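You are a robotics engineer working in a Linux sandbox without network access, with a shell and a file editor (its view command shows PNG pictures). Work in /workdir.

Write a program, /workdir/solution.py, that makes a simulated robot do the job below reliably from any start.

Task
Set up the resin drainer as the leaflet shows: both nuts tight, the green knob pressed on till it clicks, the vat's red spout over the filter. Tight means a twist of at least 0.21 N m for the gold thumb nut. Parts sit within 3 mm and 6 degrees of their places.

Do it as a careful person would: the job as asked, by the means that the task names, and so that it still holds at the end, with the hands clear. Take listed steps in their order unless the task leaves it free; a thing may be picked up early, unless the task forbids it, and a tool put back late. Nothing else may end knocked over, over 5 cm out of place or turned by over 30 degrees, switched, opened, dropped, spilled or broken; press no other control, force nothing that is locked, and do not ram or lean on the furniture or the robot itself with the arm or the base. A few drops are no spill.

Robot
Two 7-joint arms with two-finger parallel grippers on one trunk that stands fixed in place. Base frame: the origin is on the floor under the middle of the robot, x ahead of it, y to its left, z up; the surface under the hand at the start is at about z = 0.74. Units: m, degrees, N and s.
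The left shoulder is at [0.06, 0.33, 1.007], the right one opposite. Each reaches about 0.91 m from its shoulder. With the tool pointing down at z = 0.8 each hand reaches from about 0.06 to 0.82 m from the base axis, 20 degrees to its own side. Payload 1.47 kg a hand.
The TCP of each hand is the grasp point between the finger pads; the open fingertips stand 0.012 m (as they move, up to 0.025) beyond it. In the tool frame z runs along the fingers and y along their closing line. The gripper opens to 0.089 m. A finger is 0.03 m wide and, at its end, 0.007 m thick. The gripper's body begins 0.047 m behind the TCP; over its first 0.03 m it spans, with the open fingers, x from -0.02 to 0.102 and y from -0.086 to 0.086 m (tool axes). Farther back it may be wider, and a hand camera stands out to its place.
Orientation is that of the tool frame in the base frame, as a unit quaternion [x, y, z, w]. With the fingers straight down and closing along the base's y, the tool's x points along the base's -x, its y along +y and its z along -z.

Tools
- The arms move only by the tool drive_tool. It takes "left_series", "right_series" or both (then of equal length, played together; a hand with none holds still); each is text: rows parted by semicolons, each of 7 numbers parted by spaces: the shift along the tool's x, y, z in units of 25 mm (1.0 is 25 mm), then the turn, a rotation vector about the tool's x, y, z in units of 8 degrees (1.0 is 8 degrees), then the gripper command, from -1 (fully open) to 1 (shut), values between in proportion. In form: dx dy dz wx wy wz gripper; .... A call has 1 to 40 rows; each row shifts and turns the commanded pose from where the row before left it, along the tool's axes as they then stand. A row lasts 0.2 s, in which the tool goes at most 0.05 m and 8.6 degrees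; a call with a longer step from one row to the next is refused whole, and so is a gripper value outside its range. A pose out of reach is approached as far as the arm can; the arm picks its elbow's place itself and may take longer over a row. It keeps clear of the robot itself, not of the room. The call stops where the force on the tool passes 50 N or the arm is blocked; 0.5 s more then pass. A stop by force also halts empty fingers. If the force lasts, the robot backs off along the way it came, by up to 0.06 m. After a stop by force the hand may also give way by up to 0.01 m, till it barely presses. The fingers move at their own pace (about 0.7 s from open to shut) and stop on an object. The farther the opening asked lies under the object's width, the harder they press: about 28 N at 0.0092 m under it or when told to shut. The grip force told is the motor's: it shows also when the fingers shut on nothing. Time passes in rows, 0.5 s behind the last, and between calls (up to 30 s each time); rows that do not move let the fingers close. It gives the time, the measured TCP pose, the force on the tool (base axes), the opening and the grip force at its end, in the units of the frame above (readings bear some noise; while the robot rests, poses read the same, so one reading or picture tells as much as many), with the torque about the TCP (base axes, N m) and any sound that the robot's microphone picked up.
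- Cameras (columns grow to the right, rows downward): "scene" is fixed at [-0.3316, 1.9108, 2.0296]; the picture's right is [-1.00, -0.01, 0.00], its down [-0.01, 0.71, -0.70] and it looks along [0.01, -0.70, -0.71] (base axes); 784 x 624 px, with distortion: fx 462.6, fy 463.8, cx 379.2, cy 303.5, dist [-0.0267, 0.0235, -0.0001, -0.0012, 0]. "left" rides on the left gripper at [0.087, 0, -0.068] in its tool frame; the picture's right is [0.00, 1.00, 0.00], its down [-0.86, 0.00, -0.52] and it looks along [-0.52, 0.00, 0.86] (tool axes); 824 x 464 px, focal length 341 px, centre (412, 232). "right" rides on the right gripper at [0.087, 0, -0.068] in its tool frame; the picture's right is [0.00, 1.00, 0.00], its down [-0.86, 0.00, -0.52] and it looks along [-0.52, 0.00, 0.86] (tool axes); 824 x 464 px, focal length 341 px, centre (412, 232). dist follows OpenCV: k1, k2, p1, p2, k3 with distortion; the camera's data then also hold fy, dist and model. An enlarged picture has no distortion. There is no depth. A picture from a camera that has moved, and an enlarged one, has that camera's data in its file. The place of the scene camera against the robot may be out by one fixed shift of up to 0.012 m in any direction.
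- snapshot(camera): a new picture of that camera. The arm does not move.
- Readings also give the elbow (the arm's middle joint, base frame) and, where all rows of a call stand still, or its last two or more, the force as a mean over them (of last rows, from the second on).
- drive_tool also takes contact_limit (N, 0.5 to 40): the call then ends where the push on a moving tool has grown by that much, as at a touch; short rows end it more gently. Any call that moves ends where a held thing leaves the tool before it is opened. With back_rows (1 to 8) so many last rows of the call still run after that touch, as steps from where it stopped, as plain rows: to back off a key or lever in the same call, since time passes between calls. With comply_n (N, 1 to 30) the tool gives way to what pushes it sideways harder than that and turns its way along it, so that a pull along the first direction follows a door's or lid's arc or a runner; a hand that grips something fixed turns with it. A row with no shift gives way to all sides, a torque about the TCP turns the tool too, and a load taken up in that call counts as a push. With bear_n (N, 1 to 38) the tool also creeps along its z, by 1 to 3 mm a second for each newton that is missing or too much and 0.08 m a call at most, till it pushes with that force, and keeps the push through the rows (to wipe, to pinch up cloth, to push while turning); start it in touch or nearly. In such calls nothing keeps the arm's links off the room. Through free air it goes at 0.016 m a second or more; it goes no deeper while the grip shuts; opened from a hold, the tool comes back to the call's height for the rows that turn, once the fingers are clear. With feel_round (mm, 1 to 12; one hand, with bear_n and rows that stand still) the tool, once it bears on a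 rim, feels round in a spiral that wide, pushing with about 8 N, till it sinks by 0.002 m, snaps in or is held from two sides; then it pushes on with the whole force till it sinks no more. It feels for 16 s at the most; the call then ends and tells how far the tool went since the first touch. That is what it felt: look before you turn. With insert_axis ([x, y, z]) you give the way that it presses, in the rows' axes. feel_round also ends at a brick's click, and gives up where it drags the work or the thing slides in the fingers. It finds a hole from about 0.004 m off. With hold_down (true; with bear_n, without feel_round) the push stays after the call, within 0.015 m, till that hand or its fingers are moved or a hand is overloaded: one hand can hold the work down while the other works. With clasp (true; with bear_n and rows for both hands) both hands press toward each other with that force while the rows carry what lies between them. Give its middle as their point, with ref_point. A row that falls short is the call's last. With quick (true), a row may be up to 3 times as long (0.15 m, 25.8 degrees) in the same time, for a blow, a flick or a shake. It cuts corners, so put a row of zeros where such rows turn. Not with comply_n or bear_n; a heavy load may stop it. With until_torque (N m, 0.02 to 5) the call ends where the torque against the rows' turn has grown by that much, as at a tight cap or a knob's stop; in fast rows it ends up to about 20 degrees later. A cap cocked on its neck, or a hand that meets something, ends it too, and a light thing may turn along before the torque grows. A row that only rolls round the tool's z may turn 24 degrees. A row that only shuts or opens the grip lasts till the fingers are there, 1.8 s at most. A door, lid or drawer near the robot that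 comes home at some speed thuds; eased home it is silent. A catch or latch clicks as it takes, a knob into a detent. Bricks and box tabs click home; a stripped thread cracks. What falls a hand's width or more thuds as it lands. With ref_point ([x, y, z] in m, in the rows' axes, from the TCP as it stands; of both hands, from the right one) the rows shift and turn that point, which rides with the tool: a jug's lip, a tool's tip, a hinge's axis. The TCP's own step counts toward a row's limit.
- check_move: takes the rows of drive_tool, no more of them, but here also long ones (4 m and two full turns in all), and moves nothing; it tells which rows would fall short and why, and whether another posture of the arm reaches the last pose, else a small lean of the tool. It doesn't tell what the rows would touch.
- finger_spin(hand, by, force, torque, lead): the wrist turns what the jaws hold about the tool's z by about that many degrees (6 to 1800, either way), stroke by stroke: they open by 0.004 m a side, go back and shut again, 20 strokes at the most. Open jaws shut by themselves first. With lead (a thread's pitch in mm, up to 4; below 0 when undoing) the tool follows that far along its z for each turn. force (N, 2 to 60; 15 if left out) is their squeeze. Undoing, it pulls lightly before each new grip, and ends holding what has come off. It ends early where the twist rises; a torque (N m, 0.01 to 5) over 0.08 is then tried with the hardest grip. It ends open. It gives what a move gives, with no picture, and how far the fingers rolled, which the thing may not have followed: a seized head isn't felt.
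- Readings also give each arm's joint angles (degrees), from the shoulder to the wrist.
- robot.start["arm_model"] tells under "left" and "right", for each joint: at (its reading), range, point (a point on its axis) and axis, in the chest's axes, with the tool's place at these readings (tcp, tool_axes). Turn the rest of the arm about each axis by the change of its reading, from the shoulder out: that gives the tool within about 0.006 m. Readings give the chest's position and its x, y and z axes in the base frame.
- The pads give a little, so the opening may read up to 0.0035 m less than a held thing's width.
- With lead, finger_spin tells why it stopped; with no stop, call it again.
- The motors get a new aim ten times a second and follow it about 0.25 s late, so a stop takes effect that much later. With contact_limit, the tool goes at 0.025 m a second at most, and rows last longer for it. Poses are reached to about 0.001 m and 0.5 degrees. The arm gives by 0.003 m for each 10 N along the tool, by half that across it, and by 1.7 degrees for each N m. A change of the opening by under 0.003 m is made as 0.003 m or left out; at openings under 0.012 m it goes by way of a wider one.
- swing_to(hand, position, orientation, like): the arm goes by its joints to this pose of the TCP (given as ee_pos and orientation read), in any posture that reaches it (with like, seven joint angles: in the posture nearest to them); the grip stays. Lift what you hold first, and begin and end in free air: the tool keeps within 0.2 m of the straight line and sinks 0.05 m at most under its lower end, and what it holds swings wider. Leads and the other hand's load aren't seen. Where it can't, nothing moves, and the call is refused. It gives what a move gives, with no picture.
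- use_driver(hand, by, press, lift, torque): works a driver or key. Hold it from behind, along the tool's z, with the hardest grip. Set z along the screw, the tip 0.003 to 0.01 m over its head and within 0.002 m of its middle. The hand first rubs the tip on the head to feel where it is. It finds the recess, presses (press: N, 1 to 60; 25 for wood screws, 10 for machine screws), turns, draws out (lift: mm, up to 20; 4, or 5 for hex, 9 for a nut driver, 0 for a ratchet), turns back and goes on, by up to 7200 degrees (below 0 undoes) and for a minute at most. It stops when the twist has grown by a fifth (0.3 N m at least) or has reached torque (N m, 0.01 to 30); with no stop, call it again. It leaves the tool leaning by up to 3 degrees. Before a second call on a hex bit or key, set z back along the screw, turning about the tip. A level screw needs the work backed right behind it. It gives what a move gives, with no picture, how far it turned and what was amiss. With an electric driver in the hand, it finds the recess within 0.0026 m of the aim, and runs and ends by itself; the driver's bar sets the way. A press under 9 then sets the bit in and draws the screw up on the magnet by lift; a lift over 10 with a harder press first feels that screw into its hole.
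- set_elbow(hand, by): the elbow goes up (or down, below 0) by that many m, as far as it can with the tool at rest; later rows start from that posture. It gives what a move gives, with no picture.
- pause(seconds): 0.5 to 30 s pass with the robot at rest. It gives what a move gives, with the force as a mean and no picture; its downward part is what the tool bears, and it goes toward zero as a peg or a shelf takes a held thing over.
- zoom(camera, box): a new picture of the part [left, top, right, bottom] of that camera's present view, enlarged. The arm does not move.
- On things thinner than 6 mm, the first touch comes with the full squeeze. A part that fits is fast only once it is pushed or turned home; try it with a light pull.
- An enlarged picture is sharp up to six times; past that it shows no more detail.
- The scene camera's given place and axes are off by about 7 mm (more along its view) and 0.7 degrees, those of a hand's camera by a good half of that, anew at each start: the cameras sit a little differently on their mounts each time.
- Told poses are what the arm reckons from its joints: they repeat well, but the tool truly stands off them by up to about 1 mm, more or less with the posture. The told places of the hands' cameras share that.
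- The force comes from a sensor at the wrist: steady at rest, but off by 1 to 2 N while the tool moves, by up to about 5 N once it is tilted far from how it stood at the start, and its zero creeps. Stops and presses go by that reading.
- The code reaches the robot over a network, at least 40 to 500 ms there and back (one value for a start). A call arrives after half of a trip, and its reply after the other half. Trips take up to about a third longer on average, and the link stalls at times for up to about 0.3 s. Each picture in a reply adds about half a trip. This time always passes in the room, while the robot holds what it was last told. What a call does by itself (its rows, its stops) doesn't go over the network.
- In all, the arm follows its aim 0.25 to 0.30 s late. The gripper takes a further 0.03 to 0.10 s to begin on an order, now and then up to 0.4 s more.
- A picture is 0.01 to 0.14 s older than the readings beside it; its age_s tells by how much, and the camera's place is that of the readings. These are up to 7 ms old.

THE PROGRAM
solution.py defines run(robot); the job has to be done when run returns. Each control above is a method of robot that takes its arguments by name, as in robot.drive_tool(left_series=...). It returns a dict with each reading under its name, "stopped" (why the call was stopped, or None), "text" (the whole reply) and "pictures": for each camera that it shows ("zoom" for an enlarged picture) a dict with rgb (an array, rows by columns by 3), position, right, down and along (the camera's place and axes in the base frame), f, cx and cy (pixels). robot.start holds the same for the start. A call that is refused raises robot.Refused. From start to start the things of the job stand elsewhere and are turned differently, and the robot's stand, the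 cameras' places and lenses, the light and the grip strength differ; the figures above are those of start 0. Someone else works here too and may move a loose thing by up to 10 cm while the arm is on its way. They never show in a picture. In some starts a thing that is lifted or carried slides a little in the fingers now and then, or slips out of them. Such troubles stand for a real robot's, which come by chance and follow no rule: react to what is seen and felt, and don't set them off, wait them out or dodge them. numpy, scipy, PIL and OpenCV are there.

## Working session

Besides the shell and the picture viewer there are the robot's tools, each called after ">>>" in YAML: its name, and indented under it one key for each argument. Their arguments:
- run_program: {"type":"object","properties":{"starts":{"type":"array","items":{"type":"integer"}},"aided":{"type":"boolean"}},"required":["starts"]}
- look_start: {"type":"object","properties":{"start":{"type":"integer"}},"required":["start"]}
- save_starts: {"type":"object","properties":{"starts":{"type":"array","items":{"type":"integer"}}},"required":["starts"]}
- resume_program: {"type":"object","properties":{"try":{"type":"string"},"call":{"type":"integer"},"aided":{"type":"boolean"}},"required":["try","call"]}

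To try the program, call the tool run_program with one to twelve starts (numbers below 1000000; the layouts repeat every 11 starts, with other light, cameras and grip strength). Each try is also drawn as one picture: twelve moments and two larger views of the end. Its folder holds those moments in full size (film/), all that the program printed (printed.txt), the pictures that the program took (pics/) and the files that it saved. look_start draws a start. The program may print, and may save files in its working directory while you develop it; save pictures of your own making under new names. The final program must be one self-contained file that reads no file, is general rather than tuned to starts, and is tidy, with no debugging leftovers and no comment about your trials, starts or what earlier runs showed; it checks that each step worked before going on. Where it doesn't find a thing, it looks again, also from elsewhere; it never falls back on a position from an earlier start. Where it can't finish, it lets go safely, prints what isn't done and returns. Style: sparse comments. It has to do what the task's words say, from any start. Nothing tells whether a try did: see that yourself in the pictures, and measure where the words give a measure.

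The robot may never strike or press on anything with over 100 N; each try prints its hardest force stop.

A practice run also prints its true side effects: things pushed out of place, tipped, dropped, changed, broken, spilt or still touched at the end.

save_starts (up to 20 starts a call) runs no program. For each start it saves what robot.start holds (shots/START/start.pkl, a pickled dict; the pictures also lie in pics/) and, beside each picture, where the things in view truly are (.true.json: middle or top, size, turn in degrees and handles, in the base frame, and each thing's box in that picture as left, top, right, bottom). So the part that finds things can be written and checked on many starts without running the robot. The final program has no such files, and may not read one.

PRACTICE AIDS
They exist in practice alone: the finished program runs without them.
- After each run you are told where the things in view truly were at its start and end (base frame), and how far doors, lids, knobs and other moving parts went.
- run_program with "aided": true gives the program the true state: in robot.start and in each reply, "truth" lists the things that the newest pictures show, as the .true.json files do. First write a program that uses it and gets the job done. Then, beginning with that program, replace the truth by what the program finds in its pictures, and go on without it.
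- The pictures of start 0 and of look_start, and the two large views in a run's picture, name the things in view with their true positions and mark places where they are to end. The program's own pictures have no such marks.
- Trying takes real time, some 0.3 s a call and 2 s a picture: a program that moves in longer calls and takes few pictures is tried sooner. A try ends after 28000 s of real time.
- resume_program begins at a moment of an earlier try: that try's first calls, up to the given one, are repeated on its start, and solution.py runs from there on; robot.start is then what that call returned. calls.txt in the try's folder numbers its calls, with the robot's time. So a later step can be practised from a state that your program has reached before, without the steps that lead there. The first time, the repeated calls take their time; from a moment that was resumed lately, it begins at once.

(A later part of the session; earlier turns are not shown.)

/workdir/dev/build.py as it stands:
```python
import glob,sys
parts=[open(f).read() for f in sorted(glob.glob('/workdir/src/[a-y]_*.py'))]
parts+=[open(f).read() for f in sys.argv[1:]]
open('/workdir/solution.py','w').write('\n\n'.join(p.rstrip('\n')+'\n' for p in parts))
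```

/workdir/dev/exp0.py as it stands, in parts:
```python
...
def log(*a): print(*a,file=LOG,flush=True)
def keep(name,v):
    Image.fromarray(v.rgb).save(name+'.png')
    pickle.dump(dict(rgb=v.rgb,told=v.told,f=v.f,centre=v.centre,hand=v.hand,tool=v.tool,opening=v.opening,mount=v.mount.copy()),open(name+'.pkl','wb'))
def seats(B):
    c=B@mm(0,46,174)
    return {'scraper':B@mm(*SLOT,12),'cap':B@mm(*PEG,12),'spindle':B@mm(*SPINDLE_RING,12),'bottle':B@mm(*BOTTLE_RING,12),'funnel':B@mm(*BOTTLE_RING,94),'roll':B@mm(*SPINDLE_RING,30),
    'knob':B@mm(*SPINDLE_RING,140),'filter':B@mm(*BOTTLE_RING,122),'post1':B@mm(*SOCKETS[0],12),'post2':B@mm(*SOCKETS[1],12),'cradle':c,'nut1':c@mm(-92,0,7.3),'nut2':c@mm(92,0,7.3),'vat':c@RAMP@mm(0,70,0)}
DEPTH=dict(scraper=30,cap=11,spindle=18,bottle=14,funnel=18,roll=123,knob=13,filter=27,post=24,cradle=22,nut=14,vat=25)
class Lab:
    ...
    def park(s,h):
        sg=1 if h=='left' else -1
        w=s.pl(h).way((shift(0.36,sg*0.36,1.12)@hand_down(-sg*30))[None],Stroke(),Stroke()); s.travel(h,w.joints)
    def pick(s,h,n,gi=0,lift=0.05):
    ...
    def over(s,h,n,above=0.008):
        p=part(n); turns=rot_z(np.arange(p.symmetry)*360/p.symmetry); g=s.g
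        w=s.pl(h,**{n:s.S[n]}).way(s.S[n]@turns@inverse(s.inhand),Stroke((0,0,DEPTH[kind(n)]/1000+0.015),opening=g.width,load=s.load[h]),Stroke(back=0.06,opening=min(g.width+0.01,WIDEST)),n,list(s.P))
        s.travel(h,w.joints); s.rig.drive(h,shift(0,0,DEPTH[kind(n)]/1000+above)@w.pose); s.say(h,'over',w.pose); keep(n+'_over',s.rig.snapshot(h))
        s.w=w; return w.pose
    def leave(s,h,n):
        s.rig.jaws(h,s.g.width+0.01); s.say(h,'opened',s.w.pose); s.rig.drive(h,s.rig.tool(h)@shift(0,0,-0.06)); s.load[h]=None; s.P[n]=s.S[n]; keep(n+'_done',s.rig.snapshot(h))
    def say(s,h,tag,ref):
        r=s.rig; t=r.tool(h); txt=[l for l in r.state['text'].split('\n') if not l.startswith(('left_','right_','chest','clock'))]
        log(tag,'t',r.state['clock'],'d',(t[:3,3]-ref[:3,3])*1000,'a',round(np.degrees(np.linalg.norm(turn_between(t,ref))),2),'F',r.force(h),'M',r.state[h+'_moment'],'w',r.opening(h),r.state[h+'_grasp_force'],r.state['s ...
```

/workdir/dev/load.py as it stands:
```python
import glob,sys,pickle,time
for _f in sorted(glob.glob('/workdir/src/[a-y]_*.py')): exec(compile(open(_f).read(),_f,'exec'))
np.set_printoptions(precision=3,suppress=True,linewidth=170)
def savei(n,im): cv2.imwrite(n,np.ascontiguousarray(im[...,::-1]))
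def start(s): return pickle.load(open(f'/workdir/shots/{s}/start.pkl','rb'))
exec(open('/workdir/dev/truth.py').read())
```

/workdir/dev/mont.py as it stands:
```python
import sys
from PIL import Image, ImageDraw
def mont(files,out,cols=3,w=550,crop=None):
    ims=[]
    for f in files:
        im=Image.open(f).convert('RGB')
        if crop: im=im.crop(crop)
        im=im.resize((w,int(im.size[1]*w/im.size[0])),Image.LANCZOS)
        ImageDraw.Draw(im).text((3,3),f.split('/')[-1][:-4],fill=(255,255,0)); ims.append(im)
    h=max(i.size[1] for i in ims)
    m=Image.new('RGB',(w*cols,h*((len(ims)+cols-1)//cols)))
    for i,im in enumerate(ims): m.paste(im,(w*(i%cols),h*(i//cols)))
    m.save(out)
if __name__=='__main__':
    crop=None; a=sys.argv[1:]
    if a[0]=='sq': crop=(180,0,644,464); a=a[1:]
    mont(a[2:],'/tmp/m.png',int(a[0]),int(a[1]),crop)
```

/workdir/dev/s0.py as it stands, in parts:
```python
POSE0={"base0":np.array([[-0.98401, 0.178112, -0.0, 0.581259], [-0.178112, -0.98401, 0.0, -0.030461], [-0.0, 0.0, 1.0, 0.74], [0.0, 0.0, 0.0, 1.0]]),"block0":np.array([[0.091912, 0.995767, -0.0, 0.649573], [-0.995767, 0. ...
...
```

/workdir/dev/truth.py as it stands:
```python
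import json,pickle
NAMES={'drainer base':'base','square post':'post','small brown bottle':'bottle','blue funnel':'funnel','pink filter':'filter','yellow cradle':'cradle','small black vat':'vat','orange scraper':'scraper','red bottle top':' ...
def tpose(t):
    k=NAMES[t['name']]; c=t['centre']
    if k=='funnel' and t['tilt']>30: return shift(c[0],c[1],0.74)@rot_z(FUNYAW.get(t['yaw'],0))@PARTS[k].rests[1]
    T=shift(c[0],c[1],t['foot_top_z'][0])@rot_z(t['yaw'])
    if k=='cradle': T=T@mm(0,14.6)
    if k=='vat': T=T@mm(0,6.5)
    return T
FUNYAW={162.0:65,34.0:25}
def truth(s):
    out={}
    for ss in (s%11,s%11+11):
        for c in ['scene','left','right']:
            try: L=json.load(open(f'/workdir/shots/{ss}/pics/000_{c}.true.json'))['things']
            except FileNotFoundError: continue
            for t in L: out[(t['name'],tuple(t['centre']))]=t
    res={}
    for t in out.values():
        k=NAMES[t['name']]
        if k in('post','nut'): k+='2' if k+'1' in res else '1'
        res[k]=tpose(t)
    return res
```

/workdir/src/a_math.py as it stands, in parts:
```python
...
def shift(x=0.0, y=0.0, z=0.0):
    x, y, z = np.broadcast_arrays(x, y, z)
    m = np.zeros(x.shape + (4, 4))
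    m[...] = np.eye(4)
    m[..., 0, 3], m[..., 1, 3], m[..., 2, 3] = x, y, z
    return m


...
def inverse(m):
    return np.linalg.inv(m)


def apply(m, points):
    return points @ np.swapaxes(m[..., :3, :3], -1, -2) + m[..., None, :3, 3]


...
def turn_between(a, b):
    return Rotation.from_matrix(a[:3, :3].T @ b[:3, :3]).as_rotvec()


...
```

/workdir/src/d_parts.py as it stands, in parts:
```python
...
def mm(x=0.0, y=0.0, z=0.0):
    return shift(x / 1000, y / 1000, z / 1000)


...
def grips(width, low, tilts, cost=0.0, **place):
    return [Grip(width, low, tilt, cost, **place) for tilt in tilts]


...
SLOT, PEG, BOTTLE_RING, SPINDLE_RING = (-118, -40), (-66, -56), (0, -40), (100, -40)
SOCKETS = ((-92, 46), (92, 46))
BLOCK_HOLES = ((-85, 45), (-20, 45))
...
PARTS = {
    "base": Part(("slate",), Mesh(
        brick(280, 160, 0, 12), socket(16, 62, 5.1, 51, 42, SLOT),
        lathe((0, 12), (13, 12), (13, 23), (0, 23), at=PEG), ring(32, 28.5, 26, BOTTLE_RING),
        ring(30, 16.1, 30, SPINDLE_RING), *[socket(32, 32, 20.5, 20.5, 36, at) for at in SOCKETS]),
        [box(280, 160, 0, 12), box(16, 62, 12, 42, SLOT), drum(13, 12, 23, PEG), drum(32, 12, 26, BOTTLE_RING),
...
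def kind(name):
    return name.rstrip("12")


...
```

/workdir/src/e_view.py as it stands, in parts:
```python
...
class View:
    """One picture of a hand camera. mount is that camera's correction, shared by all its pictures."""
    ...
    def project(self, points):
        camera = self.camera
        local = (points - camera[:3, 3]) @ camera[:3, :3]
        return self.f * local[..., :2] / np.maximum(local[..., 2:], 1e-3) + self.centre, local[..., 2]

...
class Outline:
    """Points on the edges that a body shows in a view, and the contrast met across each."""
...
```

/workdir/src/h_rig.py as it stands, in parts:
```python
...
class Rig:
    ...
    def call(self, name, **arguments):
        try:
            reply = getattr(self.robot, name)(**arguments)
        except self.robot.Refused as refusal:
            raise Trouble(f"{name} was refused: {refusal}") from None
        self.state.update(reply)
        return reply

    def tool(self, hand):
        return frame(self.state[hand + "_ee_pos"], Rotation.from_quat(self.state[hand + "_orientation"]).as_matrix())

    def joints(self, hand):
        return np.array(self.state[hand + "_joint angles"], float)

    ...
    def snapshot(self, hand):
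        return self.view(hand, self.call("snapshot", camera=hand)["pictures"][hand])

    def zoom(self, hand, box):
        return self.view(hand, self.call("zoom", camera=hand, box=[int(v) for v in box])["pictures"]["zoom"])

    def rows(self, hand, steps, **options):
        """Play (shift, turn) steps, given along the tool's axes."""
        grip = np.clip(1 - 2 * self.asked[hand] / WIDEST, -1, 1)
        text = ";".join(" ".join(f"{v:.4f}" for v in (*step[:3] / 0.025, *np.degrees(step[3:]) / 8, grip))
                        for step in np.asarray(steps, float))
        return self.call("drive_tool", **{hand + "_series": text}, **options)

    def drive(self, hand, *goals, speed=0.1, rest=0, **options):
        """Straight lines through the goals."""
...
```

```bash
cd /workdir; cut -c1-420 runs/006_start0/log.txt; cd runs/006_start0; python3 ../../dev/mont.py 3 550 spindle_{held,over,done}.png post2_{held,over,done}.png scraper_{held,over,done}.png
```

```text
  swing right 283.0 6.4 2.4
  swing left 26.0 1.8 0.3
near t 14.1 d [0.17 0.02 2.35] a 0.17 F [-0.1  0.1  0.1] M [-0.02, -0.01, 0.01] w 0.0476 0.1 None | left joints allow a turn about the tool's z of: [40.0, -320.0]
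at t 15.2 d [ 0.27 -0.38 -0.75] a 0.52 F [-0.1  0.3  0.1] M [-0.04, -0.02, 0.0] w 0.0476 0.1 None | left joints allow a turn about the tool's z of: [40.0, -320.0]
shut t 16.7 d [ 0.27 -0.28 -0.75] a 0.52 F [0.1 0.2 0.3] M [-0.05, 0.01, 0.01] w 0.032 27.6 None | left joints allow a turn about the tool's z of: [40.0, -320.0]
lifted t 18.6 d [ 0.97  0.42 49.65] a 0.35 F [-0.1  0.  -1. ] M [-0.01, -0.02, 0.0] w 0.032 28.1 None | left joints allow a turn about the tool's z of: [40.0, -310.0]
  swing left 15.0 3.0 1.1
  swing left 10.0 1.4 1.6
over t 24.9 d [ 0.41 -1.13 27.6 ] a 0.05 F [-0.1  0.4 -0.8] M [-0.06, -0.01, 0.01] w 0.032 27.3 None | left joints allow a turn about the tool's z of: [30.0, -330.0]
start 3 t 27.8 d [ 3.11  0.27 22.2 ] a 0.12 F [-0.2  0.2 -0.6] M [-0.04, -0.03, 0.01] w 0.032 28.0 None | left joints allow a turn about the tool's z of: [30.0, -360.0]
 touch t 29.8 d [ 3.21  0.17 18.  ] a 0.12 F [0.  0.4 0.4] M [-0.04, 0.0, 0.01] w 0.032 27.8 stopped in row 6 (left hand): the force on the tool changed by as much as was asked; the commanded pose now lies on the row's line, as far along as the tool got | left joints allow a turn about the tool's z of: [40.0, -360.0] stopped in row 6 (left hand): the force on the tool changed by as much as was asked; the commanded po
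start 2 t 33.1 d [ 1.81  0.47 22.2 ] a 0.12 F [-0.2  0.3 -0.6] M [-0.05, -0.02, 0.0] w 0.032 28.0 None | left joints allow a turn about the tool's z of: [30.0, -330.0]
 touch t 35.6 d [ 1.71 -0.43  7.8 ] a 0.56 F [-0.4 -0.1 -0.6] M [-0.09, 0.01, 0.01] w 0.032 27.4 None | left joints allow a turn about the tool's z of: [40.0, -360.0]
start 1 t 38.9 d [ 0.91  0.37 22.2 ] a 0.39 F [-0.3  0.2 -0.6] M [-0.03, -0.04, 0.01] w 0.032 28.5 None | left joints allow a turn about the tool's z of: [30.0, -330.0]
 touch t 41.4 d [ 1.11 -0.43  7.2 ] a 0.36 F [ 0.1 -0.3 -0.6] M [-0.08, -0.05, 0.01] w 0.032 27.8 None | left joints allow a turn about the tool's z of: [40.0, -360.0]
start 0.5 t 44.8 d [ 0.51 -0.93 22.7 ] a 0.14 F [-0.1  0.2 -0.9] M [-0.03, -0.02, 0.0] w 0.032 27.9 None | left joints allow a turn about the tool's z of: [40.0, -330.0]
 touch t 47.3 d [0.41 0.17 7.5 ] a 0.14 F [ 0.1  0.1 -0.5] M [-0.03, -0.01, 0.01] w 0.032 27.2 None | left joints allow a turn about the tool's z of: [40.0, -360.0]
start 0 t 50.7 d [ 0.61  0.57 21.7 ] a 0.28 F [-0.4  0.3 -0.9] M [-0.04, -0.04, 0.0] w 0.032 28.0 None | left joints allow a turn about the tool's z of: [30.0, -330.0]
 touch t 53.0 d [ 0.11 -0.63  8.5 ] a 0.28 F [-0.2  0.5 -0.7] M [0.0, -0.05, 0.0] w 0.032 28.4 None | left joints allow a turn about the tool's z of: [40.0, -360.0]
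feel t 73.8 d [ 2.51 -0.53  1.1 ] a 0.47 F [-2.8  0.1  7.7] M [-0.1, 0.21, -0.01] w 0.032 27.9 None | left joints allow a turn about the tool's z of: [40.0, -360.0] the left tool went since the first touch: [0.0003, -0.0003, -0.001]
bear t 76.2 d [ 6.11 -1.33  0.1 ] a 0.77 F [-4.1  2.6 23.4] M [0.21, 0.12, 0.0] w 0.032 27.6 None | left joints allow a turn about the tool's z of: [60.0, -360.0]
opened t 78.4 d [ 6.21 -0.83  0.  ] a 0.61 F [-0.4 -0.1  0. ] M [0.01, -0.06, 0.01] w 0.0416 0.2 None | left joints allow a turn about the tool's z of: [40.0, -360.0]
  swing left 33.0 3.4 3.3
  swing left 29.0 1.6 1.2
near t 91.9 d [-0.06 -0.22  1.41] a 0.07 F [-0.1  0.2  0. ] M [-0.03, -0.01, 0.01] w 0.0356 0.1 None | left joints allow a turn about the tool's z of: [110.0, -280.0]
at t 93.0 d [-0.16  0.08  0.81] a 0.07 F [-0.3 -0.1  0.1] M [0.01, -0.03, 0.01] w 0.0356 0.1 None | left joints allow a turn about the tool's z of: [110.0, -280.0]
shut t 94.3 d [-0.16  0.18  0.71] a 0.07 F [-0.2  0.4  0.2] M [-0.07, -0.04, 0.0] w 0.02 27.9 None | left joints allow a turn about the tool's z of: [110.0, -280.0]
lifted t 96.2 d [-0.06  0.28 50.81] a 0.07 F [-0.1  0.5 -1.7] M [-0.06, -0.02, 0.0] w 0.02 28.1 None | left joints allow a turn about the tool's z of: [100.0, -270.0]
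  swing left 35.0 2.7 1.3
  swing left 42.0 2.7 0.5
over t 103.5 d [-1.49 -1.16 30.8 ] a 0.36 F [-0.1  0.1 -1.8] M [-0.02, -0.02, 0.0] w 0.02 27.6 None | left joints allow a turn about the tool's z of: [70.0, -310.0]
start 2 t 106.4 d [ 1.91  0.34 27.8 ] a 0.45 F [-0.1  0.2 -1.5] M [-0.02, 0.0, 0.0] w 0.02 27.6 None | left joints allow a turn about the tool's z of: [70.0, -310.0]
 touch t 108.5 d [ 2.51 -0.36 23.8 ] a 0.2 F [-0.2  0.3  0.4] M [-0.06, 0.0, 0.0] w 0.02 28.0 stopped in row 6 (left hand): the force on the tool changed by as much as was asked; the commanded pose now lies on the row's line, as far along as the tool got | left joints allow a turn about the tool's z of: [70.0, -310.0] stopped in row 6 (left hand): the force on the tool changed by as much as was asked; the commanded p
start 1 t 111.7 d [ 1.11  0.24 28.4 ] a 0.04 F [-0.2  0.4 -1.8] M [-0.07, -0.02, 0.0] w 0.02 27.7 None | left joints allow a turn about the tool's z of: [70.0, -310.0]
 touch t 113.8 d [ 1.61 -0.06 24.3 ] a 0.04 F [-0.4  0.4  0.1] M [-0.02, -0.05, 0.0] w 0.02 28.0 stopped in row 6 (left hand): the force on the tool changed by as much as was asked; the commanded pose now lies on the row's line, as far along as the tool got | left joints allow a turn about the tool's z of: [70.0, -310.0] stopped in row 6 (left hand): the force on the tool changed by as much as was asked; the commande
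start 0 t 117.0 d [ 0.21  0.04 28.  ] a 0.04 F [-0.3  0.2 -1.9] M [-0.04, -0.05, 0.0] w 0.02 28.0 None | left joints allow a turn about the tool's z of: [70.0, -310.0]
 touch t 119.1 d [ 0.21 -0.06 24.2 ] a 0.14 F [-0.1  0.3  0.1] M [-0.05, -0.09, 0.0] w 0.02 27.6 stopped in row 6 (left hand): the force on the tool changed by as much as was asked; the commanded pose now lies on the row's line, as far along as the tool got | left joints allow a turn about the tool's z of: [70.0, -310.0] stopped in row 6 (left hand): the force on the tool changed by as much as was asked; the commande
feel t 139.2 d [ 1.91 -0.66 23.7 ] a 0.67 F [-1.5  1.   6.7] M [0.13, 0.06, 0.01] w 0.02 27.5 None | left joints allow a turn about the tool's z of: [70.0, -310.0] the left tool went since the first touch: [0.0005, 0.0, -0.0003]
bear t 141.6 d [ 4.41 -1.76 23.6 ] a 0.38 F [-3.   3.7 23.1] M [0.38, 0.25, 0.0] w 0.02 27.6 None | left joints allow a turn about the tool's z of: [70.0, -310.0]
opened t 143.7 d [ 4.51 -1.76 23.6 ] a 0.38 F [-0.4  0.3 -0.1] M [-0.03, -0.05, 0.0] w 0.0304 0.1 None | left joints allow a turn about the tool's z of: [70.0, -310.0]
  swing left 8.0 2.2 0.2
  swing left 27.0 1.6 0.5
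near t 154.4 d [ 0.34 -0.22  1.69] a 0.26 F [-0.3  0.1  0.1] M [-0.01, -0.05, 0.0] w 0.0276 0.0 None | left joints allow a turn about the tool's z of: [50.0, -360.0]
at t 155.4 d [-0.36 -0.22 -0.11] a 0.26 F [-0.3  0.  -0.1] M [0.0, -0.04, 0.0] w 0.0276 0.0 None | left joints allow a turn about the tool's z of: [50.0, -360.0]
shut t 156.7 d [-0.56 -1.02  0.29] a 0.53 F [-0.7 -2.  -0.1] M [-0.12, 0.03, -0.16] w 0.0132 27.7 None | left joints allow a turn about the tool's z of: [50.0, -360.0]
lifted t 158.6 d [ 0.04  0.58 50.69] a 0.16 F [-0.1  0.  -0.4] M [-0.01, -0.01, 0.0] w 0.0132 28.2 None | left joints allow a turn about the tool's z of: [50.0, -340.0]
  swing left 58.0 2.9 0.6
  swing left 33.0 1.8 3.6
over t 164.5 d [-0.29  0.7  38.1 ] a 0.14 F [-0.1 -0.1 -0.4] M [0.02, -0.01, 0.0] w 0.0132 27.9 None | left joints allow a turn about the tool's z of: [130.0, -240.0]
start 2 t 167.5 d [ 1.41 -0.2  33.9 ] a 0.39 F [-0.3  0.1 -0.4] M [-0.02, -0.04, 0.0] w 0.0132 27.8 None | left joints allow a turn about the tool's z of: [130.0, -240.0]
 touch t 169.6 d [ 2.41  0.6  29.7 ] a 0.31 F [-0.3  0.   0.4] M [-0.05, -0.02, 0.0] w 0.0132 28.4 stopped in row 6 (left hand): the force on the tool changed by as much as was asked; the commanded pose now lies on the row's line, as far along as the tool got | left joints allow a turn about the tool's z of: [130.0, -240.0] stopped in row 6 (left hand): the force on the tool changed by as much as was asked; the comma
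start 1 t 173.3 d [ 1.11  0.6  33.9 ] a 0.27 F [0.1 0.4 0.2] M [-0.06, 0.01, 0.0] w 0.0128 27.8 None | left joints allow a turn about the tool's z of: [130.0, -240.0]
 touch t 175.6 d [ 0.01 -0.4  19.8 ] a 0.39 F [-2.2 -0.2  0.2] M [-0.05, 0.17, 0.05] w 0.0128 28.2 None | left joints allow a turn about the tool's z of: [130.0, -240.0]
start 0 t 178.8 d [ 0.21 -0.5  33.8 ] a 0.1 F [-0.2  0.  -0.4] M [-0.01, -0.02, 0.01] w 0.0128 28.0 None | left joints allow a turn about the tool's z of: [130.0, -240.0]
 touch t 181.2 d [-0.29  0.5  19.7 ] a 0.33 F [-2.2 -0.2  0.8] M [-0.02, 0.22, 0.06] w 0.0128 27.9 None | left joints allow a turn about the tool's z of: [130.0, -240.0]
feel t 190.2 d [0.11 0.5  1.5 ] a 0.97 F [-0.3  0.4  0. ] M [-0.06, -0.04, 0.0] w 0.0128 28.2 stopped in row 3 (left hand): it sank and bears again, or is held from two sides; the commanded pose is now the measured one | left joints allow a turn about the tool's z of: [130.0, -240.0] the left tool went since the first touch: [-0.0015, 0.0009, -0.0281] stopped in row 3 (left hand): it sank and bears again, or is held 
bear t 192.6 d [0.61 0.4  1.4 ] a 0.82 F [-7.5  4.4 25.1] M [0.27, 0.55, -0.02] w 0.0128 27.9 None | left joints allow a turn about the tool's z of: [130.0, -240.0]
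opened t 194.3 d [1.71 0.3  0.8 ] a 0.72 F [-0.1  0.3 -0.1] M [-0.05, -0.01, 0.0] w 0.022 0.0 None | left joints allow a turn about the tool's z of: [130.0, -240.0]
```

View /tmp/m.png

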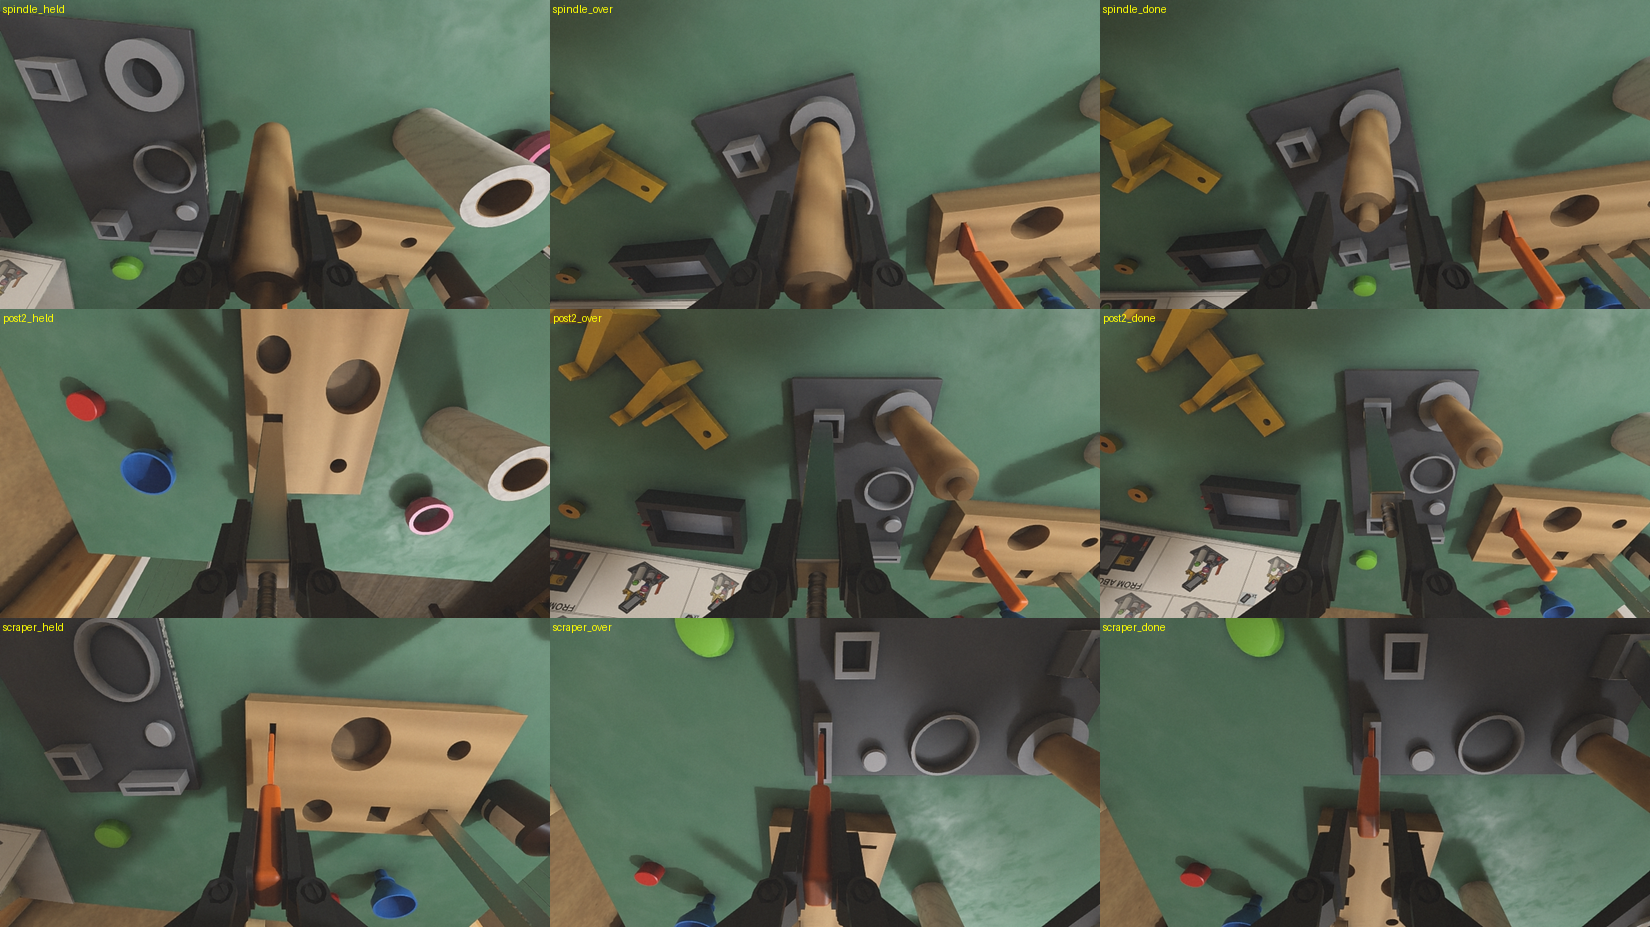

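```bash
cd /workdir && cat >> dev/load.py <<'E'
def lview(f,mount=None):
    d=pickle.load(open(f,'rb')); t=d['told']
    return View(dict(rgb=d['rgb'],position=t[:3,3],right=t[:3,0],down=t[:3,1],along=t[:3,2],f=d['f'],cx=d['centre'][0]+.5,cy=d['centre'][1]+.5),d['hand'],d['mount'] if mount is None else mount,d['tool'],d['opening'])
def overlay(v,bodies,box=None,k=3,gain=1.4):
    box=box or (0,0,824,464); im=cv2.resize(np.clip(v.rgb[box[1]:box[3],box[0]:box[2]]*gain,0,255).astype('u1'),None,fx=k,fy=k,interpolation=cv2.INTER_CUBIC)
    for i,(m,p) in enumerate(bodies):
        o=Outline(v,m,p,bodies[:i]+bodies[i+1:],700)
        for u in (v.project(apply(p,o.local))[0]-box[:2]+.5)*k-.5: cv2.circle(im,(int(round(u[0])),int(round(u[1]))),0 if k<2 else 1,(255,255,0) if i%2 else (0,255,255),-1)
    return im
E
cat > /tmp/a.py <<'E'
exec(open('/workdir/dev/load.py').read()); exec(open('dev/s0.py').read())
ims=[]
for n,k,gi in (('post2_held','post',0),('post2_over','post',0),('spindle_over','spindle',0)):
    v=lview(f'runs/006_start0/{n}.pkl'); p=PARTS[k]
    ims.append(overlay(v,[(PARTS['base'].mesh,POSE0['base0']),(p.mesh,v.tool@inverse(p.grips[0].pose)),(PARTS['block'].mesh,POSE0['block0'])],(320,100,500,464),3))
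savei('/tmp/m.png',np.hstack(ims))
E
python3 /tmp/a.py
```

```text
(no output)
```

View /tmp/m.png

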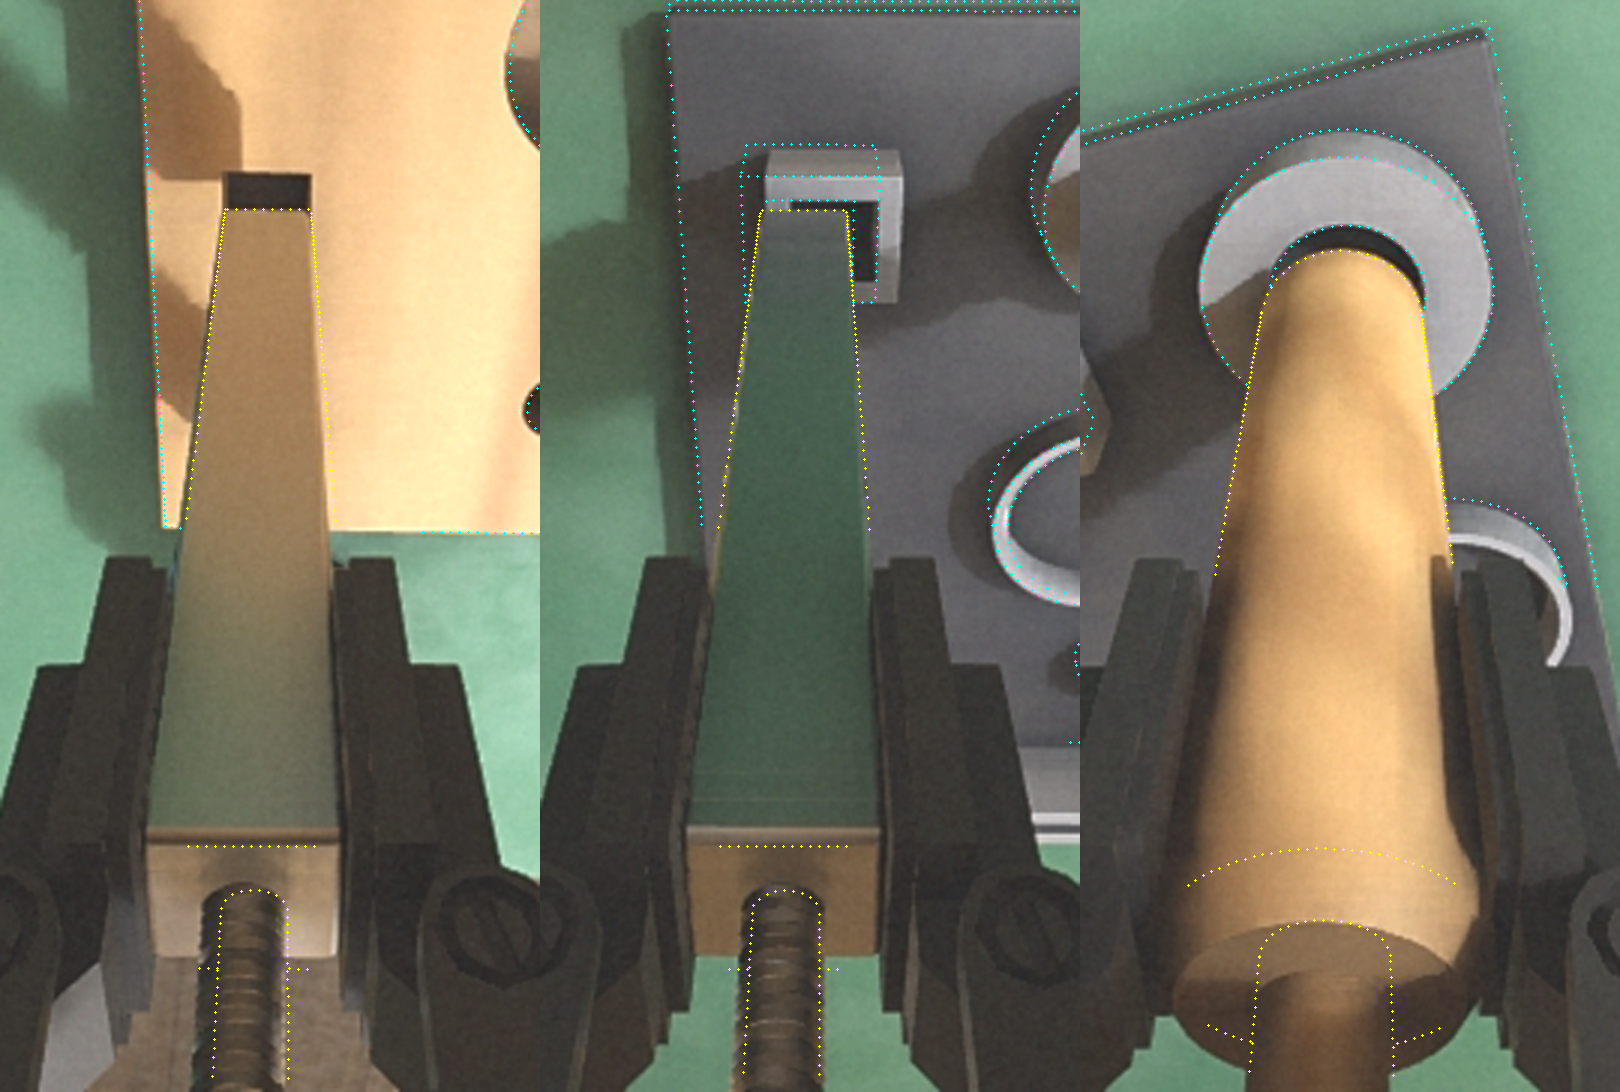

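```bash
cd /workdir && cat dev/shapes_p.py; head -32 dev/bundle.py; python3 - <<'E'
import pickle
S=pickle.load(open('/workdir/dev/S.pkl','rb'))
for k,v in S['P'].items(): print(k,{a:round(float(b),1) for a,b in v.items()})
E
```

```text
P0={
'base':dict(lx=280,ly=160,h=12,sx=-121,sy=-37,sox=16,soy=63,six=5.5,siy=53,sh=42,px=-65,py=-48,pr=12.5,ph=24,bx=0,by=-35,bo=31.5,bi=28.5,bh=26,rx=96,ry=-35,ro=29.5,ri=16.5,rh=30,kx=92,ky=45,ko=32,ki=21.5,kh=42),
'block':dict(lx=250,ly=150,h=34,ax=20,ay=-35,ar=28,bx=-75,by=-35,br=10.5,cx=50,cy=48,cr=17,p1=-85,p2=-20,py=45,pw=21.5,sx=105,sy=-27,sw=6,sl=52),
'cradle':dict(lx=214,ly=36,h=8,hx=92,hr=4.7,rx=29,rt=14,y0=-72,y1=44,z1=59,ya=-58,za=8,yb=-64,zb=20,yc=-74,zc=15,gx=52,gt=5,gy0=-12,gy1=16,gz=59),
'vat':dict(lx=92,ly=140,h=28,ix=66,iy=114,fl=3,sw=24,sl=13,s0=13,s1=20),
'bottle':dict(r=27,h1=68,rn=14,h2=80,h=100,ri=10.5),
'funnel':dict(rs=9.5,h1=16,rc=14,h2=20,r2=11,h3=46,r=30,h=55,ri=28),
'filter':dict(r=30,h1=24,h=38,ri=24,h2=24),
'spindle':dict(r=16,h1=130,rp=7,h=143),
'roll':dict(r=29,ri=17.5,h=110),
'cap':dict(r=16.5,h=19,c=1),
'knob':dict(r=21,h=19,c=3,c2=3),
'nut':dict(r=13.8,h=14.5,ri=4),
'post':dict(w=20,h1=163,rp=4,h=183),
'scraper':dict(bt=4.5,bw=50,h1=30,w2=22,h2=50,ht=13,hw=22,h=124),
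}
from types import SimpleNamespace as NS
def hole(r,z,at): return lathe((r+.5,z),(r,z),(r,z-3),at=at)
def build(n,d):
    p=NS(**d)
    if n=='base':
        ring=lambda x,y,o,i,h: lathe((0,p.h),(o,p.h),(o,h),(i,h),(i,p.h),(0,p.h+.01),at=(x,y))
        sock=lambda x,y,ox,oy,ix,iy,h: stack((0,0,p.h),(ox,oy,p.h),(ox,oy,h),(ix,iy,h),(ix,iy,p.h),at=(x,y))
        return Mesh(brick(p.lx,p.ly,0,p.h),sock(p.sx,p.sy,p.sox,p.soy,p.six,p.siy,p.sh),lathe((0,p.h),(p.pr,p.h),(p.pr,p.ph),(0,p.ph),at=(p.px,p.py)),
          ring(p.bx,p.by,p.bo,p.bi,p.bh),ring(p.rx,p.ry,p.ro,p.ri,p.rh),*[sock(s*p.kx,p.ky,p.ko,p.ko,p.ki,p.ki,p.kh) for s in(1,-1)])
    if n=='block':
        sq=lambda x,y,a,b: stack((a+1,b+1,p.h),(a,b,p.h),(a,b,p.h-3),at=(x,y))
        return Mesh(brick(p.lx,p.ly,0,p.h),hole(p.ar,p.h,(p.ax,p.ay)),hole(p.br,p.h,(p.bx,p.by)),hole(p.cr,p.h,(p.cx,p.cy)),sq(p.p1,p.py,p.pw,p.pw),sq(p.p2,p.py,p.pw,p.pw),sq(p.sx,p.sy,p.sw,p.sl))
    if n=='cradle':
        o=[brick(p.lx,p.ly,0,p.h)]
        for s in(1,-1):
            o+=[hole(p.hr,p.h,(s*p.hx,0)),slab([(p.y0,0),(p.y1,0),(p.y1,p.z1),(p.ya,p.za),(p.yb,p.zb),(p.yc,p.zc)],s*p.rx,p.rt),brick(p.gt,p.gy1-p.gy0,p.h,p.gz,(s*p.gx,(p.gy0+p.gy1)/2))]
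        return Mesh(*o)
    if n=='vat': return Mesh(stack((0,0,0),(p.lx,p.ly,0),(p.lx,p.ly,p.h),(p.ix,p.iy,p.h),(p.ix,p.iy,p.fl),(0,0,p.fl)),brick(p.sw,p.sl,p.s0,p.s1,(0,-p.ly/2-p.sl/2)))
    if n=='bottle': return Mesh(lathe((0,0),(p.r,0),(p.r,p.h1),(p.rn,p.h2),(p.rn,p.h),(p.ri,p.h),(p.ri,60)))
    if n=='funnel': return Mesh(lathe((0,0),(p.rs,0),(p.rs,p.h1),(p.rc,p.h1),(p.rc,p.h2),(p.r2,p.h2),(p.r,p.h3),(p.r,p.h),(p.ri,p.h),(p.ri-8,p.h-15),(8,20)))
    if n=='filter': return Mesh(lathe((0,0),(8,0),(22,p.h1),(p.r,p.h1),(p.r,p.h),(p.ri,p.h),(p.ri,p.h2),(0,5)))
    if n=='spindle': return Mesh(lathe((0,0),(p.r,0),(p.r,p.h1),(p.rp,p.h1),(p.rp,p.h),(0,p.h)))
    if n=='roll': return Mesh(lathe((p.ri,0),(p.r,0),(p.r,p.h),(p.ri,p.h),(p.ri,0)))
    if n=='cap': return Mesh(lathe((0,0),(p.r,0),(p.r,p.h-p.c),(p.r-p.c,p.h),(0,p.h)))
    if n=='knob': return Mesh(lathe((0,0),(p.r,0),(p.r,p.h-p.c),(p.r-p.c2,p.h),(0,p.h)))
    if n=='nut': return Mesh(lathe((p.ri,0),(p.r,0),(p.r,p.h),(p.ri,p.h),(p.ri,0)))
    if n=='post': return Mesh(brick(p.w,p.w,0,p.h1),lathe((0,p.h1),(p.rp,p.h1),(p.rp,p.h),(0,p.h),sides=18))
    if n=='scraper': return Mesh(stack((0,0,0),(p.bt,p.bw,0),(p.bt,p.bw,p.h1),(p.bt,p.w2,p.h2),(0,0,p.h2)),brick(p.ht,p.hw,p.h2,p.h))
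import glob,pickle,sys,os
for f in ['src/a_math.py','src/c_shape.py','src/e_view.py','dev/shapes_p.py']: exec(open('/workdir/'+f).read())
np.set_printoptions(precision=2,suppress=True,linewidth=190)
at=lambda x,y,yaw,z=0.74: shift(x,y,z)@rot_z(yaw)
S=dict(P=P0,mount={h:np.eye(4) for h in HANDS},fs={h:1.0 for h in HANDS},pose={'base0':at(0.581,-0.031,-170),'block0':at(0.649,0.25,-85),'cradle0':at(.48,-.299,39)@shift(0,0.015),'vat0':at(.694,-.259,3)@shift(0,.0065),'bottle0':at(.667,.438,0),'funnel0':at(.833,.351,0),'filter0':at(.45,.399,0),'spindle0':at(.493,.109,0),'roll0':at(.468,.274,0),'cap0':at(.914,.29,0),'knob0':at(.803,-.052,0),'nut0':at(.704,-.437,0),'nut1':at(.614,-.451,0),'post0':at(.686,.344,-85,.746),'post1':at(.692,.279,-85,.746),'scraper0':at(.628,.15,-85,.746)},vw={})
if os.path.exists('/workdir/dev/S.pkl'): S=pickle.load(open('/workdir/dev/S.pkl','rb'))
mount=S['mount']; pose=S['pose']; PP=S['P']
V=[]
for f in sorted(glob.glob('/workdir/runs/004_start0/[lr][0-9]_*.pkl')):
    n=os.path.basename(f)[:-4]; t=n[3:].replace('top','cap')
    if t=='all': continue
    p=pickle.load(open(f,'rb')); h='left' if n[0]=='l' else 'right'
    v=View(p,h,mount[h],frame(*p['pose']),0.0888); v.name=n; v.t=t; v.f0=v.f; v.told0=v.told.copy(); V.append(v)
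def sync():
    for v in V: v.f=v.f0*S['fs'][v.hand]; v.told=shift(*S['vw'].get(v.name[:2],np.zeros(3)))@v.told0
def step(names,reach,shape,cam,fixed=()):
    sync()
    M={k:build(k,PP[k]) for k in PP}; idx={}; prior=[]
    def slot(key,sig):
        if key not in idx: idx[key]=np.arange(len(prior),len(prior)+len(sig)); prior.extend(sig)
        return idx[key]
    rows=[]; stats={}
    D={k:{a:build(k,{**PP[k],a:PP[k][a]+0.01}).edges for a in PP[k] if (k,a) not in fixed} for k in {n[:-1] for n in names}} if shape else {}
    for v in V:
        if v.t not in names: continue
        k=v.t[:-1]; T=pose[v.t]
        o=Outline(v,M[k],T,[(M[n[:-1]],pose[n]) for n in pose if n!=v.t],900)
        if len(o.local)<20: continue
        o.scan(T,reach); d,w=o.nearest()
        cols=[slot(v.t,[ANCH if v.t in TRUE else 1e-2]*2+[1e-6]+([3e-2,3e-2] if k in('post','scraper') else [1e-6,1e-6])+[3e-2 if k in('base','block','cradle','vat','post','scraper') else 1e-6])]; J=[o.jacobian(T[:3,3])]
        if cam:
            C=v.camera; Jc=-o.jacobian(C[:3,3]); J+=[np.hstack([Jc[:,:3]@C[:3,:3],Jc[:,3:]@C[:3,:3]]),(o.across*(v.project(o.world)[0]-v.centre)).sum(1)[:,None],Jc[:,:3]]
base {'lx': 279.2, 'ly': 158.5, 'h': 13.2, 'sx': -118.0, 'sy': -39.7, 'sox': 15.9, 'soy': 61.9, 'six': 5.1, 'siy': 51.0, 'sh': 41.5, 'px': -65.9, 'py': -55.8, 'pr': 13.0, 'ph': 22.8, 'bx': -0.0, 'by': -39.8, 'bo': 32.1, 'bi': 28.5, 'bh': 25.8, 'rx': 99.9, 'ry': -39.6, 'ro': 30.1, 'ri': 16.1, 'rh': 29.8, 'kx': 92.0, 'ky': 45.9, 'ko': 32.0, 'ki': 20.5, 'kh': 35.5}
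block {'lx': 250.0, 'ly': 150.0, 'h': 34.0, 'ax': 15.0, 'ay': -38.1, 'ar': 27.9, 'bx': -80.0, 'by': -38.0, 'br': 10.4, 'cx': 45.0, 'cy': 44.9, 'cr': 16.9, 'p1': -86.4, 'p2': -20.2, 'py': 44.9, 'pw': 22.5, 'sx': 102.9, 'sy': -25.8, 'sw': 6.6, 'sl': 51.2}
cradle {'lx': 214.1, 'ly': 36.3, 'h': 7.4, 'hx': 91.9, 'hr': 4.5, 'rx': 28.5, 'rt': 13.1, 'y0': -73.9, 'y1': 44.7, 'z1': 58.2, 'ya': -60.0, 'za': 9.4, 'yb': -66.6, 'zb': 21.5, 'yc': -74.0, 'zc': 18.4, 'gx': 49.3, 'gt': 4.9, 'gy0': -13.5, 'gy1': 13.4, 'gz': 54.9}
vat {'lx': 91.8, 'ly': 139.6, 'h': 27.2, 'ix': 68.0, 'iy': 116.2, 'fl': 3.4, 'sw': 25.9, 'sl': 12.9, 's0': 17.2, 's1': 17.3}
bottle {'r': 27.0, 'h1': 70.1, 'rn': 13.5, 'h2': 80.1, 'h': 100.2, 'ri': 10.1}
funnel {'rs': 8.6, 'h1': 18.2, 'rc': 15.0, 'h2': 21.4, 'r2': 11.5, 'h3': 45.3, 'r': 30.1, 'h': 55.4, 'ri': 27.6}
filter {'r': 30.1, 'h1': 27.2, 'h': 38.2, 'ri': 24.4, 'h2': 18.3}
spindle {'r': 16.0, 'h1': 127.8, 'rp': 6.0, 'h': 141.0}
roll {'r': 29.1, 'ri': 17.4, 'h': 110.0}
cap {'r': 16.5, 'h': 18.3, 'c': -0.0}
knob {'r': 21.1, 'h': 15.9, 'c': 4.0, 'c2': 2.0}
nut {'r': 13.7, 'h': 14.2, 'ri': 4.2}
post {'w': 19.2, 'h1': 161.9, 'rp': 3.1, 'h': 183.5}
scraper {'bt': 4.0, 'bw': 49.6, 'h1': 35.0, 'w2': 22.5, 'h2': 54.6, 'ht': 9.8, 'hw': 21.1, 'h': 123.8}
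```

```bash
cd /workdir && cat > /tmp/a.py <<'E'
exec(open('/workdir/dev/load.py').read()); exec(open('dev/s0.py').read())
ims=[]
for n,b in (('post2_over',(340,80,640,400)),('scraper_done',(350,0,824,320))):
    v=lview(f'runs/006_start0/{n}.pkl')
    ims.append(overlay(v,[(PARTS['base'].mesh,POSE0['base0'])],b,2,1.8))
savei('/tmp/m.png',np.hstack(ims))
E
python3 /tmp/a.py
```

```text
(no output)
```

View /tmp/m.png

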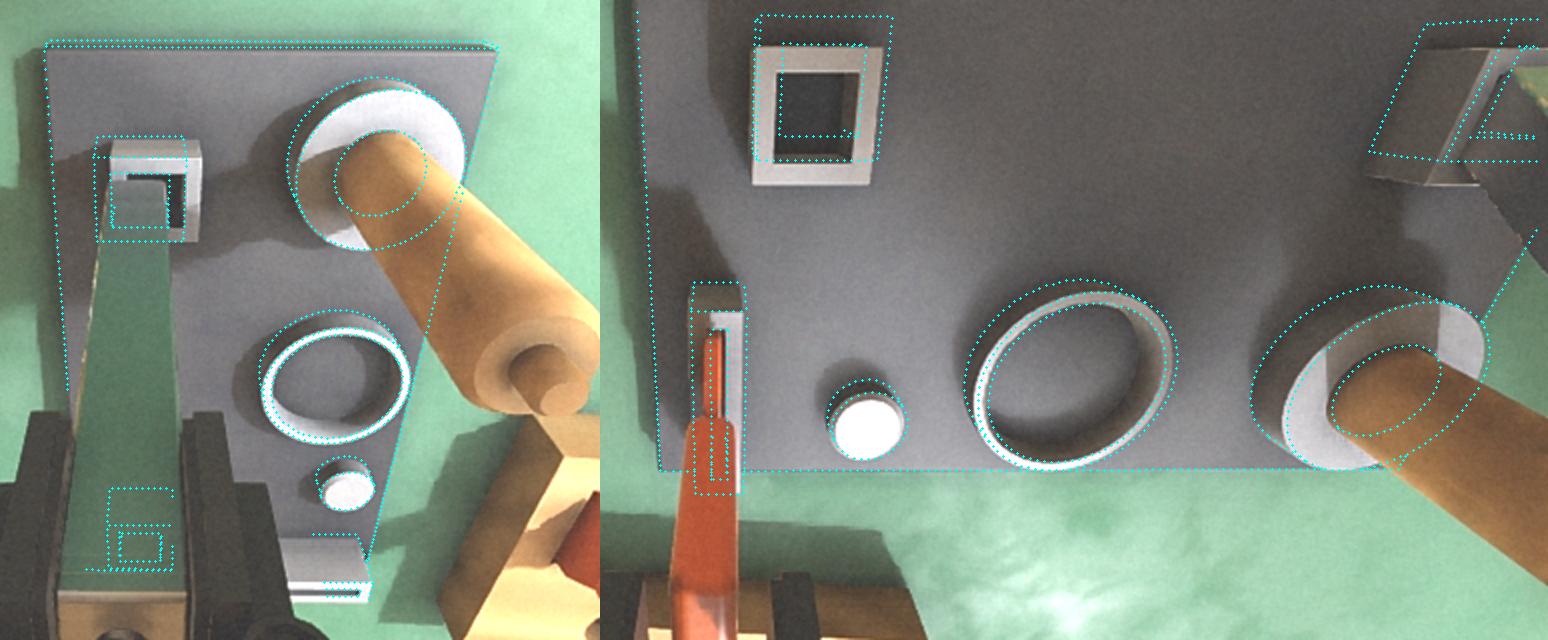

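```bash
cd /workdir && sed -i 's/SOCKETS = ((-92, 46), (92, 46))/SOCKETS = ((-92, 40), (92, 40))/' src/d_parts.py && sed -i 's/mm(0,46,174)/mm(0,40,174)/' dev/exp0.py && python3 - <<'E'
s=open('/workdir/dev/exp0.py').read()
s=s.replace("if not l.startswith(('left_','right_','chest','clock'))]","if not l.startswith(('left_','right_','chest','clock','left j','right j','stopped in'))]").replace("r.state['stopped'],'|'","(r.state['stopped'] or '')[:90],'|'")
s+='''    def close(s,h,tag,pt,half=0.04):
        v=s.rig.snapshot(h); keep(tag,v); uv,z=v.project(np.array(pt)[None]); k=max(69,half*1.78*v.f/z[0]); u=np.clip(uv[0],[k,k*.563],[824-k,464-k*.563])
        keep(tag+'_z',s.rig.zoom(h,[u[0]-k,u[1]-k*.563,u[0]+k,u[1]+k*.563]))
'''
open('/workdir/dev/exp0.py','w').write(s)
E
cat > /tmp/e.py <<'E'
def run(robot):
    L=Lab(robot); r=L.rig; h='left'
    L.park('right')
    aim=r.tool(h); T0=aim.copy()
    for d in [(0,0,0)]*2+[(0,.2,0)]*8+[(0,-.2,0)]*8+[(.3,0,0)]*6+[(0,0,3)]*5+[(0,0,-3)]*3+[(0,10,0),(0,-10,0)]*2:
        r.rows(h,[[*np.array(d)/1000,0,0,0]]); aim=aim@mm(*d); e=inverse(aim)@r.tool(h)
        log(d,e[:3,3]*1000,np.degrees(turn_between(aim,r.tool(h))),r.joints(h))
    for n in ('post2','post1'):
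        L.pick(h,n); T=L.over(h,n); D=DEPTH[kind(n)]/1000
        r.drive(h,shift(0,0,D+0.003)@T); L.say(h,'start',T); L.close(h,n+'_rim',L.S[n][:3,3]+[0,0,D])
        r.drive(h,shift(0,0,-0.002)@T,speed=0.02,contact_limit=6); L.say(h,' touch',T); L.close(h,n+'_touch',L.S[n][:3,3]+[0,0,D])
        if r.tool(h)[2,3]-T[2,3]>0.005:
            r.rows(h,np.zeros((3,6)),bear_n=12,feel_round=4); L.say(h,'feel',T)
        r.drive(h,shift(0,0,-0.006)@r.tool(h),speed=0.02,contact_limit=15); L.say(h,' home',T)
        L.leave(h,n)
    L.park(h); h='right'; n='cradle'
    L.pick(h,n); T=L.over(h,n); D=0.0215
    r.drive(h,shift(0,0,D+0.003)@T); L.say(h,'start',T)
    for k in (0,1): L.close(h,f'cradle_rim{k}',L.S[f'nut{k+1}'][:3,3]+[0,0,0.015],0.03)
    r.drive(h,shift(0,0,-0.002)@T,speed=0.02,contact_limit=6); L.say(h,' touch',T)
    if r.tool(h)[2,3]-T[2,3]>0.005:
        r.rows(h,np.zeros((3,6)),bear_n=8,feel_round=4); L.say(h,'feel',T)
    L.leave(h,n)
    n='nut2'
    L.pick(h,n); T=L.over(h,n); D=0.014
    r.drive(h,shift(0,0,D+0.003)@T); L.say(h,'start',T); L.close(h,n+'_rim',L.S[n][:3,3]+[0,0,D],0.03)
    r.drive(h,shift(0,0,-0.002)@T,speed=0.01,contact_limit=5); L.say(h,' touch',T); L.close(h,n+'_touch',L.S[n][:3,3]+[0,0,D],0.03)
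    for k in range(4):
        r.call('finger_spin',hand=h,by=720,force=15,torque=0.3,lead=1.25); L.say(h,'spin',T); L.close(h,n+f'_spin{k}',L.S[n][:3,3]+[0,0,D],0.03)
E
python3 dev/build.py dev/s0.py dev/exp0.py /tmp/e.py && python3 -c "import solution"; rm -f log.txt
```

```text
(no output)
```

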